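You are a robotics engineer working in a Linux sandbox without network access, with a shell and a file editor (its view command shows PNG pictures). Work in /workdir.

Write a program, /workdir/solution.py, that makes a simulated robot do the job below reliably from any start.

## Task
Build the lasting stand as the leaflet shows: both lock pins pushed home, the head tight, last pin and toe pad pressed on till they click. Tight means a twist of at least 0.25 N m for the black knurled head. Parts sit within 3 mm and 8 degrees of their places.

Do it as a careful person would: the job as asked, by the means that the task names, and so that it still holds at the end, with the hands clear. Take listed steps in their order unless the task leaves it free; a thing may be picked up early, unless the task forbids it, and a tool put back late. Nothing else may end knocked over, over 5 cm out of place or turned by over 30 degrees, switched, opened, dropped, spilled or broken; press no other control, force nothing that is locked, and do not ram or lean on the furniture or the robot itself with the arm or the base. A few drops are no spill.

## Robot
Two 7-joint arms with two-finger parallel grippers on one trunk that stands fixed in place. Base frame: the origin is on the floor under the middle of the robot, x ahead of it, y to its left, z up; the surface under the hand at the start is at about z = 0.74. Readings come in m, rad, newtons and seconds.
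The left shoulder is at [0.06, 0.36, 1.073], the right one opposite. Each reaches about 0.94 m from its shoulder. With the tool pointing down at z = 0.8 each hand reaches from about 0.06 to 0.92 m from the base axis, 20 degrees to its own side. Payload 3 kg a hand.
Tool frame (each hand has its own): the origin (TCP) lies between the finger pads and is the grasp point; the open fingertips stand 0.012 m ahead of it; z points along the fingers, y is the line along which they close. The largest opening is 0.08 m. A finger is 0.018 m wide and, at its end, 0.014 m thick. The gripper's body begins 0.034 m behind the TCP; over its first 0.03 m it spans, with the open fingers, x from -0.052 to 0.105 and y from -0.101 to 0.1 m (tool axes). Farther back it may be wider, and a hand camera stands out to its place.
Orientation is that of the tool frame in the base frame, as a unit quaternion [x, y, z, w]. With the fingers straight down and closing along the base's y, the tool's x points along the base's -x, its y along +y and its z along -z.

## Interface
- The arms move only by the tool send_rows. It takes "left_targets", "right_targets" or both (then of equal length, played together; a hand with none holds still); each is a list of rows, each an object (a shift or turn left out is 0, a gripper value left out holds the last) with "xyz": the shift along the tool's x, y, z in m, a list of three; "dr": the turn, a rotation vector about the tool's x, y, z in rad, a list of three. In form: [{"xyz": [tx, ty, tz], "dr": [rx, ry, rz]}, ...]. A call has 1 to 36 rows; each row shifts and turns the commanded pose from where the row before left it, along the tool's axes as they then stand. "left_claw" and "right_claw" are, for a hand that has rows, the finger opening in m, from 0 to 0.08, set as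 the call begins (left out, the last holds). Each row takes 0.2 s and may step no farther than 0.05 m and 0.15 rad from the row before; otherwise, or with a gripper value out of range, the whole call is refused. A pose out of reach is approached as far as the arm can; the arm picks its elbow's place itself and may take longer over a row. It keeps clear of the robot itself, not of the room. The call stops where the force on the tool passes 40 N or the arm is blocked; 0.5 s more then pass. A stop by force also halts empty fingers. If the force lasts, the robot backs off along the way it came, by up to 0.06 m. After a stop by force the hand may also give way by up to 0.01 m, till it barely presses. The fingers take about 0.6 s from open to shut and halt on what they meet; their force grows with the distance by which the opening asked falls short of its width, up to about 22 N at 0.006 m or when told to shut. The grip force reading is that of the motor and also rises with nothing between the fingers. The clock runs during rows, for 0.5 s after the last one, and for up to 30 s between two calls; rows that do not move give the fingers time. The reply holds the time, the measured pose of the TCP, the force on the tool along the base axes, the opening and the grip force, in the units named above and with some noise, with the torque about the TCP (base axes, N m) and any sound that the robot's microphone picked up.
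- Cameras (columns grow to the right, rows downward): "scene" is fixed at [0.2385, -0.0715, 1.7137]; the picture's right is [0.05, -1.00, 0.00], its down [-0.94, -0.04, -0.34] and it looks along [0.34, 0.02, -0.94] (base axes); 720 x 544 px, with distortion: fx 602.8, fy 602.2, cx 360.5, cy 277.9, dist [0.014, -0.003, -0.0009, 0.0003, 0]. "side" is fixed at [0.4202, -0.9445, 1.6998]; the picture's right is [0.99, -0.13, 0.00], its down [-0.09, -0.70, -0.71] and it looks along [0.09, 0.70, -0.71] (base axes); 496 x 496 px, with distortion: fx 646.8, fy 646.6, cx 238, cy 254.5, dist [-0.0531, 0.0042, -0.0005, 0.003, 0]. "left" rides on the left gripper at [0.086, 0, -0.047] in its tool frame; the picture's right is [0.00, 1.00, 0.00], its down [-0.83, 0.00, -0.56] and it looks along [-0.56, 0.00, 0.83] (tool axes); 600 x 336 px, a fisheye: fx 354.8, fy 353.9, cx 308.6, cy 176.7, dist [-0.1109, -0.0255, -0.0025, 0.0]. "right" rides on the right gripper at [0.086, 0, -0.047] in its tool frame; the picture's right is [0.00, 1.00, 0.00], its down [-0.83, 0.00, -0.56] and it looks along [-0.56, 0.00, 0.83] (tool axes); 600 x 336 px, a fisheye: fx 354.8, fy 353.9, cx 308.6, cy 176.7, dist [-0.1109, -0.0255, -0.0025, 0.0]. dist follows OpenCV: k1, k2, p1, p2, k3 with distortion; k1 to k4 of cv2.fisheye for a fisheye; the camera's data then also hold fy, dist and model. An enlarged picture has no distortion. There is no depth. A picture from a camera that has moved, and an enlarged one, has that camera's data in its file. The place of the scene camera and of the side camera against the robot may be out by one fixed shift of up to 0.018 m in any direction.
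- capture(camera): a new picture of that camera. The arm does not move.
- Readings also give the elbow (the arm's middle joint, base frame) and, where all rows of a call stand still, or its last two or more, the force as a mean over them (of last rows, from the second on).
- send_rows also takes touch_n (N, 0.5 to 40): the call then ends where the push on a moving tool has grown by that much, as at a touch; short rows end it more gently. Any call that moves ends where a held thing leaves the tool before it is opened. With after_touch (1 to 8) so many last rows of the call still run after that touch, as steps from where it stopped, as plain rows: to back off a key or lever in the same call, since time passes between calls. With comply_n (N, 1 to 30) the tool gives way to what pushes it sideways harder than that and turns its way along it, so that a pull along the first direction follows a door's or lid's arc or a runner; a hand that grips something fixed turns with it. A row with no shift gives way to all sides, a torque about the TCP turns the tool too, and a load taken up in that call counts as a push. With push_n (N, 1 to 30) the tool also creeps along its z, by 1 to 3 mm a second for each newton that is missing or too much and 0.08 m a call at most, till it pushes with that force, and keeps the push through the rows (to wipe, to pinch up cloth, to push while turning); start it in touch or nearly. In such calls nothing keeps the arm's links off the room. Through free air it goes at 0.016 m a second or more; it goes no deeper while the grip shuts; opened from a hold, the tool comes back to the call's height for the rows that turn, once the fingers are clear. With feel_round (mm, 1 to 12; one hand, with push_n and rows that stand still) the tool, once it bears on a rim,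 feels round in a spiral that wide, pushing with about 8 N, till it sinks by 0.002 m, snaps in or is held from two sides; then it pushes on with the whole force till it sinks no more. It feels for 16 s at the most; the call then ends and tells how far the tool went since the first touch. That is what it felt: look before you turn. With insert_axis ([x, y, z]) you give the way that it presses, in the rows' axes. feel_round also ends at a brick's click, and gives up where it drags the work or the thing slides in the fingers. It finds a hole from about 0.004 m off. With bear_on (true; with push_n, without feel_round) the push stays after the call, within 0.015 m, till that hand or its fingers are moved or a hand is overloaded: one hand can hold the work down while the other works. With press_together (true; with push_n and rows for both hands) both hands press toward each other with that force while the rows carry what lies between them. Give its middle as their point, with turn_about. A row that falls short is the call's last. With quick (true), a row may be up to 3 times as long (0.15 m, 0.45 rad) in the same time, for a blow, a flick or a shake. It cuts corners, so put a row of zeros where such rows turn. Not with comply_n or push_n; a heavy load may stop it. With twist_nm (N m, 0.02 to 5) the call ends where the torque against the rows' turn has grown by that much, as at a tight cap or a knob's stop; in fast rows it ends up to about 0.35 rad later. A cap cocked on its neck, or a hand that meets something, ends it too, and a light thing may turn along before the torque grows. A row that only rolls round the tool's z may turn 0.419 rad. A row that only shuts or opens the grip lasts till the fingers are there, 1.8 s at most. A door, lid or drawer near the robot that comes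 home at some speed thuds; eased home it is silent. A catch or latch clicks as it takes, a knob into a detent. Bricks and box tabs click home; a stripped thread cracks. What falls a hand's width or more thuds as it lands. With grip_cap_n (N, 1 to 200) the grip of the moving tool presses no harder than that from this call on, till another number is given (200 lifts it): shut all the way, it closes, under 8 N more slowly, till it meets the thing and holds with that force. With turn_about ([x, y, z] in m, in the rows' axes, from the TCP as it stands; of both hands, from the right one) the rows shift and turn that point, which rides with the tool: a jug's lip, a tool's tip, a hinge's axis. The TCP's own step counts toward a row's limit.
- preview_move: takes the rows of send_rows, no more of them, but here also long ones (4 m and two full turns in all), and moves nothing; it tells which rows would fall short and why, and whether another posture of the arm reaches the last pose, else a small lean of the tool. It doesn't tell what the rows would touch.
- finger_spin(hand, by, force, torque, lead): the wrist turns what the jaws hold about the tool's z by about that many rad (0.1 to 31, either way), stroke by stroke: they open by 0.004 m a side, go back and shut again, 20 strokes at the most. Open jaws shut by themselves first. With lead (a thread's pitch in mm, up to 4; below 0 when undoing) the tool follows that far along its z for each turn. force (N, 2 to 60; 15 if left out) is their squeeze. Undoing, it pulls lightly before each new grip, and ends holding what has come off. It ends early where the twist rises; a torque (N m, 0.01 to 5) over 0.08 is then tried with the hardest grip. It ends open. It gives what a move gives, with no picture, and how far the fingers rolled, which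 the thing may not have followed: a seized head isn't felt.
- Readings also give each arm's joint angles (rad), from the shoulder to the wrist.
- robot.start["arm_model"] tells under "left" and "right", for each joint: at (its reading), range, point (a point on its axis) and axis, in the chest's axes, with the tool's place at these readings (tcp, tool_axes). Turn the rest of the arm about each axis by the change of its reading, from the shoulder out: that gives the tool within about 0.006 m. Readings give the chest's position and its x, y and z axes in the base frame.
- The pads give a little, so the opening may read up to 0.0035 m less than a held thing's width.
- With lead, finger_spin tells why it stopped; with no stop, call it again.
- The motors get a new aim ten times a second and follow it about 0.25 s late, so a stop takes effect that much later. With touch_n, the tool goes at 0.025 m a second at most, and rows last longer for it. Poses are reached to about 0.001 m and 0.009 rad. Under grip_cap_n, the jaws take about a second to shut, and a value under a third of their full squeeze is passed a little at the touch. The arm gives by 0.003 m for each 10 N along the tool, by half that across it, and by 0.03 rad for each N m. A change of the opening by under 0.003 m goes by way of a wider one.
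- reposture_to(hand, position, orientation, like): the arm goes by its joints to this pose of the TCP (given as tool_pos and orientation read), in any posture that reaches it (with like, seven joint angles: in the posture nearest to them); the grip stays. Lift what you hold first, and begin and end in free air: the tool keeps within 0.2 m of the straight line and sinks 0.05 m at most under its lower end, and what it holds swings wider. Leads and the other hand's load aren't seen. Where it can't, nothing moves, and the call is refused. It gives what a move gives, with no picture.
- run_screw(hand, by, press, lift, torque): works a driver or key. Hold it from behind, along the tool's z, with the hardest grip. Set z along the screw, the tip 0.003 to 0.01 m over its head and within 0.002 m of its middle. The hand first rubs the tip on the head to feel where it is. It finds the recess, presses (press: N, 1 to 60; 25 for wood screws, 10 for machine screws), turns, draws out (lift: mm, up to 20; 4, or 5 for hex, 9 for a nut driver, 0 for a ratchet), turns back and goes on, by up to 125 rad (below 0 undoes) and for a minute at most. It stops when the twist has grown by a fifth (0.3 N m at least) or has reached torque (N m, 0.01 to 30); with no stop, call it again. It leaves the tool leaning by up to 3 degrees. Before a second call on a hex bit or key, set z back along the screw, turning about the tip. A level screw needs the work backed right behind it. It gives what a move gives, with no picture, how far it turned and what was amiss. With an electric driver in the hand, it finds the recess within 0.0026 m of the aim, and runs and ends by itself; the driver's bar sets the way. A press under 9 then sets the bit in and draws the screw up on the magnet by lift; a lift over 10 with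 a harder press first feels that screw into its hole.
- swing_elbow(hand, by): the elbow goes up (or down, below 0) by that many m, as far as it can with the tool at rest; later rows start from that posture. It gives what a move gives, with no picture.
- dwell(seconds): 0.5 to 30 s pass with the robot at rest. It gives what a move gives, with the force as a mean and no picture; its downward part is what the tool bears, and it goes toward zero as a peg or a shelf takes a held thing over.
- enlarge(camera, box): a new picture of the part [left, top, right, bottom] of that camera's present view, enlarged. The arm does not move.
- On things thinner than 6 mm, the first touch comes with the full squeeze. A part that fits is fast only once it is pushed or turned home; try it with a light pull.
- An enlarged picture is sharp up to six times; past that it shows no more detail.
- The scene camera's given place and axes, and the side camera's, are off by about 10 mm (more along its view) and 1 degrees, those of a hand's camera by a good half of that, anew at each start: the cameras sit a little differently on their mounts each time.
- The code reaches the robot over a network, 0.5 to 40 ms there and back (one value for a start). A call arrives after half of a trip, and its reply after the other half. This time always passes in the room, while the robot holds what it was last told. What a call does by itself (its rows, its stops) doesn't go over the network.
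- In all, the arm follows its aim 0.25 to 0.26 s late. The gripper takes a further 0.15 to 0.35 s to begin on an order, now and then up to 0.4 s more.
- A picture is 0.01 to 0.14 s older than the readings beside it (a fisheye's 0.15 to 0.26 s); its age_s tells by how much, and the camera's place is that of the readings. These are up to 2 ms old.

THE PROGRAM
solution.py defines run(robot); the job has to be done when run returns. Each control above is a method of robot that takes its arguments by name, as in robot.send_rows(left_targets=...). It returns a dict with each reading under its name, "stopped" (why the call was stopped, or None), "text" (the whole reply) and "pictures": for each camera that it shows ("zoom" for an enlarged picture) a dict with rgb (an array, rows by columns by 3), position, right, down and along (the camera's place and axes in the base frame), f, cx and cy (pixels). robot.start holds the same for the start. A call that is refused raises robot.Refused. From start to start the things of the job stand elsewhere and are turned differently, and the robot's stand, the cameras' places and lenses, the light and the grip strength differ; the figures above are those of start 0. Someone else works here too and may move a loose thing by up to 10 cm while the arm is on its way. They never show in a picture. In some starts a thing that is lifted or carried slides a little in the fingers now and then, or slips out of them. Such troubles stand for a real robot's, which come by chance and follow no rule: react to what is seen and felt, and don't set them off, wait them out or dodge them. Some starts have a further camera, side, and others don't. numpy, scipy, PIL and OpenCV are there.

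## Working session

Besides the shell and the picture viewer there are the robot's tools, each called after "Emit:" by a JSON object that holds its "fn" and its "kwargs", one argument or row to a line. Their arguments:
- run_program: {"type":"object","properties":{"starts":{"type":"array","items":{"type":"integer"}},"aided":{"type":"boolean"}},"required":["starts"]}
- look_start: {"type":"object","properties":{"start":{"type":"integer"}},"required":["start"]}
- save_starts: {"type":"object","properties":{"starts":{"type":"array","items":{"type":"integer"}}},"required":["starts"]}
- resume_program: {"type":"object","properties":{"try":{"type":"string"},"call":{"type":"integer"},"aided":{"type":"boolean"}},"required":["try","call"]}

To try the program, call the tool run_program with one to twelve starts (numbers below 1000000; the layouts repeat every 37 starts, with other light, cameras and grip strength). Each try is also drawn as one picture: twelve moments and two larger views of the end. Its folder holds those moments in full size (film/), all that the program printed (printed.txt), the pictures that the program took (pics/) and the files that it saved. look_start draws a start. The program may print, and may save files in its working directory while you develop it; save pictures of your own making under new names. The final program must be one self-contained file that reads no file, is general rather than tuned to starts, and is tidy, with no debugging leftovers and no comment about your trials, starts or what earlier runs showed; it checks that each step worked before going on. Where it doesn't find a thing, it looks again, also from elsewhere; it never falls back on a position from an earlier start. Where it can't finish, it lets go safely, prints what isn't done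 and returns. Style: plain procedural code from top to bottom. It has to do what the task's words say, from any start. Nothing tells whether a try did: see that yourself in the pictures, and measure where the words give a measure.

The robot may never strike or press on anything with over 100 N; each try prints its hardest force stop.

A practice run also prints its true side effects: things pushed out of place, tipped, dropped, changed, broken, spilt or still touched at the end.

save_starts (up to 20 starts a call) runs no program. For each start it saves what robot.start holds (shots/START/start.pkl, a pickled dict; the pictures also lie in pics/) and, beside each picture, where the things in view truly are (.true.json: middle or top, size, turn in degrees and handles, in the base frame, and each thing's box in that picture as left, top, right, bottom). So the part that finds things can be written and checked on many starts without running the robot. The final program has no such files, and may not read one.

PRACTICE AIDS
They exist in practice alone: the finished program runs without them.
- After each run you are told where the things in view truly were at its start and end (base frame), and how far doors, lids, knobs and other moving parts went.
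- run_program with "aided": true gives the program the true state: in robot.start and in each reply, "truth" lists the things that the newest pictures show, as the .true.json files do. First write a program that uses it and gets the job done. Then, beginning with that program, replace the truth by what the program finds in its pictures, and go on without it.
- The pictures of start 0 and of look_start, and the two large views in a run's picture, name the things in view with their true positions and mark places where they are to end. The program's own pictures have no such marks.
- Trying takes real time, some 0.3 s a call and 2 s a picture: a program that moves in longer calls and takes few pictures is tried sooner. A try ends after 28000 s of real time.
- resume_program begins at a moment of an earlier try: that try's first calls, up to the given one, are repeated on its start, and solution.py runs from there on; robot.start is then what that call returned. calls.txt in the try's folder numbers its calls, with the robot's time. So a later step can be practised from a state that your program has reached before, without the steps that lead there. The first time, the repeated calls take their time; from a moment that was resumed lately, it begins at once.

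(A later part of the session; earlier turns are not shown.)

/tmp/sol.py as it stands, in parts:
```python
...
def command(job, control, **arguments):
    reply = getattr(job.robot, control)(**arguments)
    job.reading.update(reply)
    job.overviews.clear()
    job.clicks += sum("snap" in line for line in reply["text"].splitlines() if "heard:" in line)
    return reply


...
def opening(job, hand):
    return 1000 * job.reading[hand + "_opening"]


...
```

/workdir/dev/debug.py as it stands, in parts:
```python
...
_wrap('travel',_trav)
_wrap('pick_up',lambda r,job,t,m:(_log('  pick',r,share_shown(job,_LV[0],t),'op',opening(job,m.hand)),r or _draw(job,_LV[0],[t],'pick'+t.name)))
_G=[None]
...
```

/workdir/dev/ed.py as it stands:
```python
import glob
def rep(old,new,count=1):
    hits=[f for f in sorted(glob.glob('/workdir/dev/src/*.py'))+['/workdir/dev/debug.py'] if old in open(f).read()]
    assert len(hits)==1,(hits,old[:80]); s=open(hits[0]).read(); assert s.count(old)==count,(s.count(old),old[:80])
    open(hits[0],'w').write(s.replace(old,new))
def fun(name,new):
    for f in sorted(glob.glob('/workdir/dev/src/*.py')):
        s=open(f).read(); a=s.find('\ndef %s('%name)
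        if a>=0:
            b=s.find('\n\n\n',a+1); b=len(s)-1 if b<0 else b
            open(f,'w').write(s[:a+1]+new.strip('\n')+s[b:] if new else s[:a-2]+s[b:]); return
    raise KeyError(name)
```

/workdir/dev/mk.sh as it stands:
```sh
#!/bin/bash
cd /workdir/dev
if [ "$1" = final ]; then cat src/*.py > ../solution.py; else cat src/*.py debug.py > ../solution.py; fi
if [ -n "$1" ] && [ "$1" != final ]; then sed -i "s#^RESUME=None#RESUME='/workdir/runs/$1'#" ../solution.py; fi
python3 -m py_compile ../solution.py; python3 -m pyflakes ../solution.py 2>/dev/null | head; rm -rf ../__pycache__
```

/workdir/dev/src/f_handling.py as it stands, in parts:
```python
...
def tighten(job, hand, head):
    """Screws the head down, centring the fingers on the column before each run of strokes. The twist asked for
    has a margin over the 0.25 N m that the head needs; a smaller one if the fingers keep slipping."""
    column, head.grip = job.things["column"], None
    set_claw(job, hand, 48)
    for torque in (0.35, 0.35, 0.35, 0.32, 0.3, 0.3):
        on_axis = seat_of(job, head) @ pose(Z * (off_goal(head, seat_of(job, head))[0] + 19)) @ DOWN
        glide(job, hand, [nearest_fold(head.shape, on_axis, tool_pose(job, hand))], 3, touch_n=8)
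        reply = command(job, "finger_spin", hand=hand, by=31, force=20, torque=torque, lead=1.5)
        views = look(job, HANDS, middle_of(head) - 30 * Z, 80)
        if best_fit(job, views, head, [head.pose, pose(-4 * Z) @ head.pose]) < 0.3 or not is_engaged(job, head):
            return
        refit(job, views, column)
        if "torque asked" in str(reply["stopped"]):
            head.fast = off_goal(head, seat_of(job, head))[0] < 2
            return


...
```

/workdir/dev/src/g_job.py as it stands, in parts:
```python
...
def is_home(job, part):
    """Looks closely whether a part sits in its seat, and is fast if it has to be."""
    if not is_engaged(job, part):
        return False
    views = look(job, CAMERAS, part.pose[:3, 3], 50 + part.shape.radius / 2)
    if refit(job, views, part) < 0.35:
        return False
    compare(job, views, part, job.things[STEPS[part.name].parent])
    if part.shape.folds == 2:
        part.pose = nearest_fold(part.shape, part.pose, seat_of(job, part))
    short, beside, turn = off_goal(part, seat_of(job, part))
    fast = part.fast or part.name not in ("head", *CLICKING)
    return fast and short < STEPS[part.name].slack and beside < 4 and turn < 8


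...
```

View /workdir/runs/030_start126/film.png

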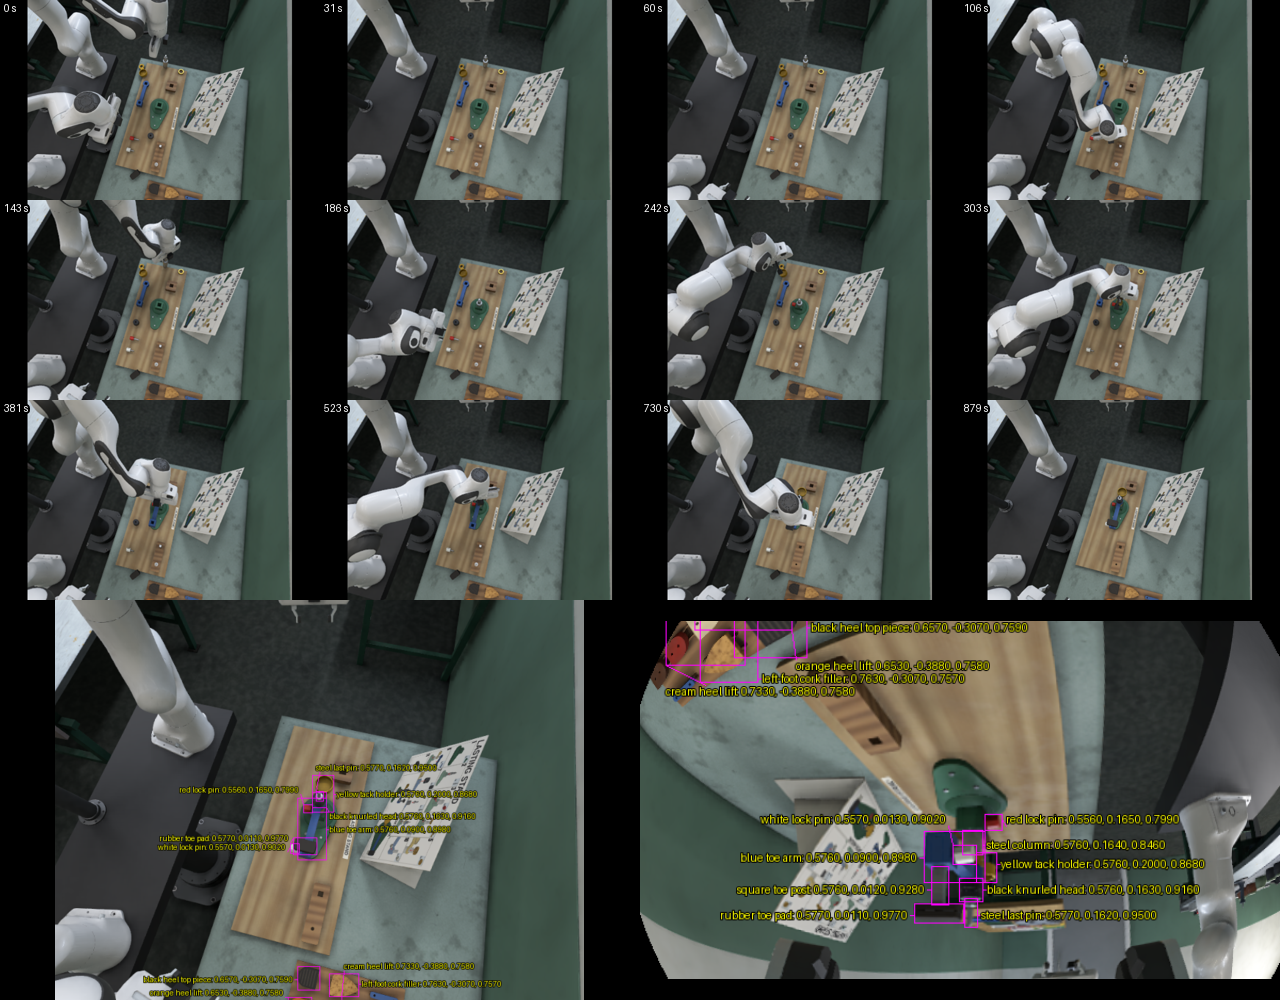

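```bash
cd /workdir/dev; python3 - <<'E'
from ed import *
rep('slack and beside < 4 and turn < 8','slack and beside < 6 and turn < 8')
rep('''        reply = command(job, "finger_spin", hand=hand, by=31, force=20, torque=torque, lead=1.5)
''','''        try:
            reply = command(job, "finger_spin", hand=hand, by=31, force=20, torque=torque, lead=1.5)
        except job.robot.Refused:
            return
''')
rep("'op',opening(job,m.hand))","'op',opening(job,m.hand),'gf',job.reading[m.hand+'_grip_force'])")
E
./mk.sh
```

```text
(no output)
```

Emit:
{"fn": "run_program", "kwargs": {
  "starts": [122,129,136,138,141,142,144,146]
}}

```text
start 122: the program ran to its end; ended at 844 s after 586 calls; force stops 0; side effects: none; picture: runs/032_start122/film.png
truly, at the start (base frame, m): steel column middle [0.82, 0.083, 0.823], turned 78.0 degrees; red lock pin middle [0.625, -0.12, 0.765], turned -90.0 degrees; yellow tack holder middle [0.668, 0.337, 0.765], turned 13.0 degrees; brass height ring middle [0.724, 0.441, 0.755], turned 63.0 degrees; blue toe arm middle [0.555, 0.193, 0.775], turned -89.0 degrees; square toe post middle [0.79, -0.13, 0.801], turned -90.0 degrees; white lock pin middle [0.62, -0.19, 0.765], turned -90.0 degrees; black knurled head middle [0.84, -0.207, 0.77], turned -32.0 degrees; steel last pin middle [0.79, -0.23, 0.792], turned -90.0 degrees; rubber toe pad middle [0.823, -0.001, 0.763], turned 13.0 degrees; black heel top piece middle [0.807, -0.357, 0.759], turned 0.0 degrees; orange heel lift middle [0.803, -0.438, 0.758], turned 0.0 degrees; left-foot cork filler middle [0.913, -0.357, 0.757], turned 0.0 degrees; green cast foot middle [0.725, 0.071, 0.785], turned -90.0 degrees; cream heel lift middle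 [0.883, -0.438, 0.758], turned 0.0 degrees; stand kit board middle [0.705, 0.07, 0.759], turned -90.0 degrees
truly, at the end (base frame, m): steel column middle [0.725, 0.114, 0.846], turned 90.0 degrees; red lock pin middle [0.706, 0.115, 0.799], turned -89.0 degrees; yellow tack holder middle [0.725, 0.15, 0.868], turned -90.0 degrees; brass height ring middle [0.725, 0.113, 0.872], turned -156.0 degrees; blue toe arm middle [0.724, 0.04, 0.898], turned -91.0 degrees; square toe post middle [0.723, -0.038, 0.928], turned -92.0 degrees; white lock pin middle [0.705, -0.037, 0.902], turned -91.0 degrees; black knurled head middle [0.725, 0.113, 0.916], turned -108.0 degrees; steel last pin middle [0.725, 0.112, 0.95], turned -59.0 degrees; rubber toe pad middle [0.823, -0.001, 0.763], turned 13.0 degrees
Not done: pad

start 129: the program ran to its end; ended at 852 s after 816 calls; force stops 2, the hardest at 40 N; side effects: none; picture: runs/032_start129/film.png
truly, at the start (base frame, m): steel column middle [0.742, -0.098, 0.823], turned -26.0 degrees; red lock pin middle [0.525, -0.17, 0.765], turned -90.0 degrees; yellow tack holder middle [0.444, 0.211, 0.762], turned 117.0 degrees; brass height ring middle [0.564, 0.225, 0.76], turned 82.0 degrees; blue toe arm middle [0.503, 0.017, 0.775], turned -90.0 degrees; square toe post middle [0.69, -0.18, 0.801], turned -90.0 degrees; white lock pin middle [0.52, -0.24, 0.765], turned -90.0 degrees; black knurled head middle [0.626, -0.376, 0.758], turned 9.0 degrees; steel last pin middle [0.69, -0.28, 0.792], turned -90.0 degrees; rubber toe pad middle [0.782, -0.187, 0.756], turned 128.0 degrees; green cast foot middle [0.625, 0.021, 0.785], turned -90.0 degrees; stand kit board middle [0.605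, 0.02, 0.759], turned -90.0 degrees; black heel top piece middle [0.708, -0.407, 0.759], turned 0.0 degrees; orange heel lift middle [0.703, -0.488, 0.758], turned 0.0 degrees; left-foot cork filler middle [0.814, -0.406, 0.757], turned 0.0 degrees; stand leaflet middle [0.935, 0.132, 0.873], turned -97.0 degrees
truly, at the end (base frame, m): steel column middle [0.62, 0.097, 0.845], turned 92.0 degrees; red lock pin middle [0.557, 0.079, 0.769], turned -104.0 degrees; yellow tack holder middle [0.619, 0.135, 0.866], turned -88.0 degrees; brass height ring middle [0.62, 0.098, 0.873], turned 77.0 degrees; blue toe arm middle [0.622, 0.044, 0.859], turned -88.0 degrees; square toe post middle [0.69, -0.18, 0.801], turned -90.0 degrees; white lock pin middle [0.52, -0.24, 0.765], turned -90.0 degrees; black knurled head middle [0.626, -0.376, 0.758], turned 9.0 degrees; steel last pin middle [0.69, -0.28, 0.792], turned -90.0 degrees; rubber toe pad middle [0.782, -0.187, 0.756], turned 129.0 degrees; orange heel lift middle [0.703, -0.488, 0.758], turned 0.0 degrees; black heel top piece middle [0.708, -0.407, 0.759], turned 0.0 degrees
Not done: arm, head, last pin, post, white pin, pad

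start 136: the program ran to its end; ended at 954 s after 629 calls; force stops 0; side effects: none; picture: runs/032_start136/film.png
truly, at the start (base frame, m): steel column middle [0.638, 0.211, 0.823], turned -7.0 degrees; red lock pin middle [0.625, -0.12, 0.765], turned -90.0 degrees; yellow tack holder middle [0.634, 0.395, 0.765], turned -153.0 degrees; brass height ring middle [0.534, 0.252, 0.746], turned -58.0 degrees; blue toe arm middle [0.603, 0.067, 0.775], turned -90.0 degrees; square toe post middle [0.79, -0.13, 0.801], turned -90.0 degrees; white lock pin middle [0.62, -0.19, 0.765], turned -90.0 degrees; black knurled head middle [0.682, -0.32, 0.759], turned 1.0 degrees; steel last pin middle [0.79, -0.23, 0.792], turned -90.0 degrees; rubber toe pad middle [0.74, -0.247, 0.763], turned 178.0 degrees; black heel top piece middle [0.807, -0.357, 0.759], turned 0.0 degrees; stand kit board middle [0.705, 0.07, 0.759], turned -90.0 degrees; green cast foot middle [0.725, 0.071, 0.785], turned -90.0 degrees; orange heel lift middle [0.803, -0.438, 0.758], turned 0.0 degrees; left-foot cork filler middle [0.914, -0.356, 0.757], turned 0.0 degrees; cream heel lift middle [0.883, -0.438, 0.758], turned 0.0 degrees
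truly, at the end (base frame, m): steel column middle [0.725, 0.114, 0.846], turned 90.0 degrees; red lock pin middle [0.705, 0.115, 0.799], turned -89.0 degrees; yellow tack holder middle [0.725, 0.151, 0.868], turned -90.0 degrees; brass height ring middle [0.725, 0.113, 0.872], turned -97.0 degrees; blue toe arm middle [0.725, 0.04, 0.898], turned -91.0 degrees; square toe post middle [0.723, -0.037, 0.928], turned -91.0 degrees; white lock pin middle [0.705, -0.037, 0.902], turned -88.0 degrees; black knurled head middle [0.725, 0.113, 0.916], turned 69.0 degrees; steel last pin middle [0.725, 0.112, 0.95], turned -99.0 degrees; rubber toe pad middle [0.723, -0.038, 0.977], turned 90.0 degrees
The stand is built.

start 138: the program ran to its end; ended at 816 s after 552 calls; force stops 0; side effects: none; picture: runs/032_start138/film.png
truly, at the start (base frame, m): steel column middle [0.573, 0.084, 0.823], turned -134.0 degrees; red lock pin middle [0.625, -0.27, 0.765], turned -90.0 degrees; yellow tack holder middle [0.635, 0.234, 0.765], turned 37.0 degrees; brass height ring middle [0.523, 0.148, 0.746], turned 117.0 degrees; blue toe arm middle [0.83, 0.012, 0.775], turned -85.0 degrees; square toe post middle [0.79, -0.28, 0.801], turned -90.0 degrees; white lock pin middle [0.62, -0.34, 0.765], turned -90.0 degrees; black knurled head middle [0.538, 0.003, 0.763], turned 75.0 degrees; steel last pin middle [0.79, -0.38, 0.792], turned -90.0 degrees; rubber toe pad middle [0.712, -0.431, 0.763], turned 81.0 degrees; green cast foot middle [0.725, -0.079, 0.785], turned -90.0 degrees; stand kit board middle [0.705, -0.08, 0.759], turned -90.0 degrees; black heel top piece middle [0.807, -0.507, 0.759], turned 0.0 degrees
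truly, at the end (base frame, m): steel column middle [0.725, -0.036, 0.846], turned 90.0 degrees; red lock pin middle [0.705, -0.035, 0.799], turned -91.0 degrees; yellow tack holder middle [0.726, 0.0, 0.868], turned -91.0 degrees; brass height ring middle [0.725, -0.037, 0.872], turned -99.0 degrees; blue toe arm middle [0.724, -0.11, 0.898], turned -91.0 degrees; square toe post middle [0.723, -0.188, 0.928], turned -91.0 degrees; white lock pin middle [0.704, -0.187, 0.902], turned -91.0 degrees; black knurled head middle [0.725, -0.038, 0.916], turned -35.0 degrees; steel last pin middle [0.725, -0.038, 0.95], turned -132.0 degrees; rubber toe pad middle [0.723, -0.189, 0.977], turned 90.0 degrees
The stand is built.

start 141: the program ran to its end; ended at 950 s after 652 calls; force stops 0; side effects: none; picture: runs/032_start141/film.png
truly, at the start (base frame, m): steel column middle [0.717, 0.273, 0.823], turned -77.0 degrees; red lock pin middle [0.525, -0.22, 0.765], turned -90.0 degrees; yellow tack holder middle [0.583, 0.205, 0.765], turned 53.0 degrees; brass height ring middle [0.447, 0.136, 0.756], turned 130.0 degrees; blue toe arm middle [0.503, -0.033, 0.775], turned -90.0 degrees; square toe post middle [0.69, -0.23, 0.801], turned -90.0 degrees; white lock pin middle [0.52, -0.29, 0.765], turned -90.0 degrees; black knurled head middle [0.774, -0.347, 0.763], turned -152.0 degrees; steel last pin middle [0.69, -0.33, 0.792], turned -90.0 degrees; rubber toe pad middle [0.608, -0.211, 0.763], turned 32.0 degrees; green cast foot middle [0.625, -0.029, 0.785], turned -90.0 degrees; black heel top piece middle [0.707, -0.457, 0.759], turned 0.0 degrees; stand kit board middle [0.605, -0.03, 0.759], turned -90.0 degrees; left-foot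 cork filler middle [0.813, -0.457, 0.757], turned 0.0 degrees; orange heel lift middle [0.703, -0.538, 0.758], turned 0.0 degrees; stand leaflet middle [0.932, 0.055, 0.873], turned -83.0 degrees
truly, at the end (base frame, m): steel column middle [0.625, 0.014, 0.846], turned -90.0 degrees; red lock pin middle [0.606, 0.015, 0.799], turned -89.0 degrees; yellow tack holder middle [0.626, 0.05, 0.868], turned -90.0 degrees; brass height ring middle [0.626, 0.013, 0.872], turned 14.0 degrees; blue toe arm middle [0.625, -0.06, 0.898], turned -90.0 degrees; square toe post middle [0.625, -0.137, 0.928], turned -90.0 degrees; white lock pin middle [0.606, -0.137, 0.902], turned 91.0 degrees; black knurled head middle [0.625, 0.012, 0.916], turned -26.0 degrees; steel last pin middle [0.625, 0.012, 0.95], turned -90.0 degrees; rubber toe pad middle [0.625, -0.138, 0.977], turned -90.0 degrees; orange heel lift middle [0.703, -0.538, 0.758], turned 0.0 degrees; black heel top piece middle [0.707, -0.457, 0.759], turned 0.0 degrees
The stand is built.

start 142: the program ran to its end; ended at 1092 s after 751 calls; force stops 0; side effects: none; picture: runs/032_start142/film.png
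truly, at the start (base frame, m): steel column middle [0.694, 0.342, 0.823], turned -89.0 degrees; red lock pin middle [0.525, -0.12, 0.765], turned -90.0 degrees; yellow tack holder middle [0.454, 0.312, 0.765], turned 175.0 degrees; brass height ring middle [0.645, 0.41, 0.76], turned 31.0 degrees; blue toe arm middle [0.431, -0.044, 0.767], turned -94.0 degrees; square toe post middle [0.69, -0.13, 0.801], turned -90.0 degrees; white lock pin middle [0.52, -0.19, 0.765], turned -90.0 degrees; black knurled head middle [0.73, 0.126, 0.77], turned -80.0 degrees; steel last pin middle [0.69, -0.23, 0.792], turned -90.0 degrees; rubber toe pad middle [0.56, -0.308, 0.755], turned -87.0 degrees; black heel top piece middle [0.707, -0.357, 0.759], turned 0.0 degrees; orange heel lift middle [0.703, -0.438, 0.758], turned 0.0 degrees; left-foot cork filler middle [0.814, -0.356, 0.757], turned 0.0 degrees; cream heel lift middle [0.783, -0.438, 0.758], turned 0.0 degrees; green cast foot middle [0.625, 0.071, 0.785], turned -90.0 degrees; left-foot parts board middle [0.825, -0.456, 0.747], turned -90.0 degrees
truly, at the end (base frame, m): steel column middle [0.625, 0.114, 0.846], turned -90.0 degrees; red lock pin middle [0.606, 0.115, 0.8], turned -89.0 degrees; yellow tack holder middle [0.626, 0.151, 0.868], turned -91.0 degrees; brass height ring middle [0.626, 0.113, 0.872], turned 77.0 degrees; blue toe arm middle [0.625, 0.04, 0.898], turned -90.0 degrees; square toe post middle [0.625, -0.037, 0.928], turned -90.0 degrees; white lock pin middle [0.606, -0.036, 0.902], turned 92.0 degrees; black knurled head middle [0.626, 0.113, 0.916], turned -3.0 degrees; steel last pin middle [0.626, 0.112, 0.95], turned 4.0 degrees; rubber toe pad middle [0.625, -0.038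, 0.977], turned -90.0 degrees; orange heel lift middle [0.703, -0.438, 0.758], turned 0.0 degrees; black heel top piece middle [0.707, -0.357, 0.759], turned 0.0 degrees
The stand is built.

start 144: the program ran to its end; ended at 835 s after 580 calls; force stops 0; side effects: none; picture: runs/032_start144/film.png
truly, at the start (base frame, m): steel column middle [0.476, 0.109, 0.823], turned 89.0 degrees; red lock pin middle [0.475, -0.22, 0.765], turned -90.0 degrees; yellow tack holder middle [0.492, 0.257, 0.765], turned -166.0 degrees; brass height ring middle [0.595, 0.307, 0.76], turned -15.0 degrees; blue toe arm middle [0.418, 0.051, 0.775], turned 89.0 degrees; square toe post middle [0.64, -0.23, 0.801], turned -90.0 degrees; white lock pin middle [0.47, -0.29, 0.765], turned -90.0 degrees; black knurled head middle [0.479, -0.412, 0.762], turned -109.0 degrees; steel last pin middle [0.64, -0.33, 0.792], turned -90.0 degrees; rubber toe pad middle [0.411, -0.258, 0.763], turned -9.0 degrees; green cast foot middle [0.575, -0.029, 0.785], turned -90.0 degrees; stand leaflet middle [0.889, 0.096, 0.873], turned -88.0 degrees; stand kit board middle [0.555, -0.03, 0.759], turned -90.0 degrees
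truly, at the end (base frame, m): steel column middle [0.575, 0.015, 0.846], turned 90.0 degrees; red lock pin middle [0.556, 0.016, 0.799], turned -91.0 degrees; yellow tack holder middle [0.576, 0.051, 0.868], turned -90.0 degrees; brass height ring middle [0.575, 0.013, 0.872], turned 54.0 degrees; blue toe arm middle [0.574, -0.06, 0.898], turned -91.0 degrees; square toe post middle [0.572, -0.137, 0.928], turned -91.0 degrees; white lock pin middle [0.553, -0.136, 0.902], turned -89.0 degrees; black knurled head middle [0.575, 0.013, 0.916], turned 148.0 degrees; steel last pin middle [0.575, 0.012, 0.95], turned 131.0 degrees; rubber toe pad middle [0.572, -0.138, 0.977], turned 90.0 degrees; black heel top piece middle [0.658, -0.457, 0.759], turned 0.0 degrees; orange heel lift middle [0.653, -0.538, 0.758], turned 0.0 degrees; cream heel lift middle [0.733, -0.538, 0.758], turned 0.0 degrees; left-foot cork filler middle [0.764, -0.456, 0.757], turned 0.0 degrees
The stand is built.

start 146: the program ran to its end; ended at 970 s after 681 calls; force stops 0; side effects: none; picture: runs/032_start146/film.png
truly, at the start (base frame, m): steel column middle [0.787, 0.437, 0.823], turned -177.0 degrees; red lock pin middle [0.575, -0.07, 0.765], turned -90.0 degrees; yellow tack holder middle [0.518, 0.445, 0.765], turned 38.0 degrees; brass height ring middle [0.654, 0.313, 0.76], turned -135.0 degrees; blue toe arm middle [0.507, 0.126, 0.776], turned 121.0 degrees; square toe post middle [0.74, -0.08, 0.801], turned -90.0 degrees; white lock pin middle [0.57, -0.14, 0.765], turned -90.0 degrees; black knurled head middle [0.839, -0.082, 0.759], turned -94.0 degrees; steel last pin middle [0.74, -0.18, 0.792], turned -90.0 degrees; rubber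 toe pad middle [0.592, -0.203, 0.763], turned 162.0 degrees; green cast foot middle [0.675, 0.121, 0.785], turned -90.0 degrees; stand kit board middle [0.655, 0.12, 0.759], turned -90.0 degrees
truly, at the end (base frame, m): steel column middle [0.676, 0.162, 0.846], turned -91.0 degrees; red lock pin middle [0.656, 0.163, 0.799], turned -89.0 degrees; yellow tack holder middle [0.676, 0.198, 0.868], turned -90.0 degrees; brass height ring middle [0.676, 0.162, 0.872], turned 162.0 degrees; blue toe arm middle [0.674, 0.088, 0.898], turned -92.0 degrees; square toe post middle [0.672, 0.011, 0.928], turned -92.0 degrees; white lock pin middle [0.653, 0.011, 0.902], turned -90.0 degrees; black knurled head middle [0.676, 0.16, 0.916], turned -17.0 degrees; steel last pin middle [0.676, 0.159, 0.95], turned -92.0 degrees; rubber toe pad middle [0.672, 0.01, 0.977], turned 89.0 degrees; orange heel lift middle [0.753, -0.388, 0.758], turned 0.0 degrees; black heel top piece middle [0.757, -0.307, 0.759], turned 0.0 degrees
The stand is built.
```

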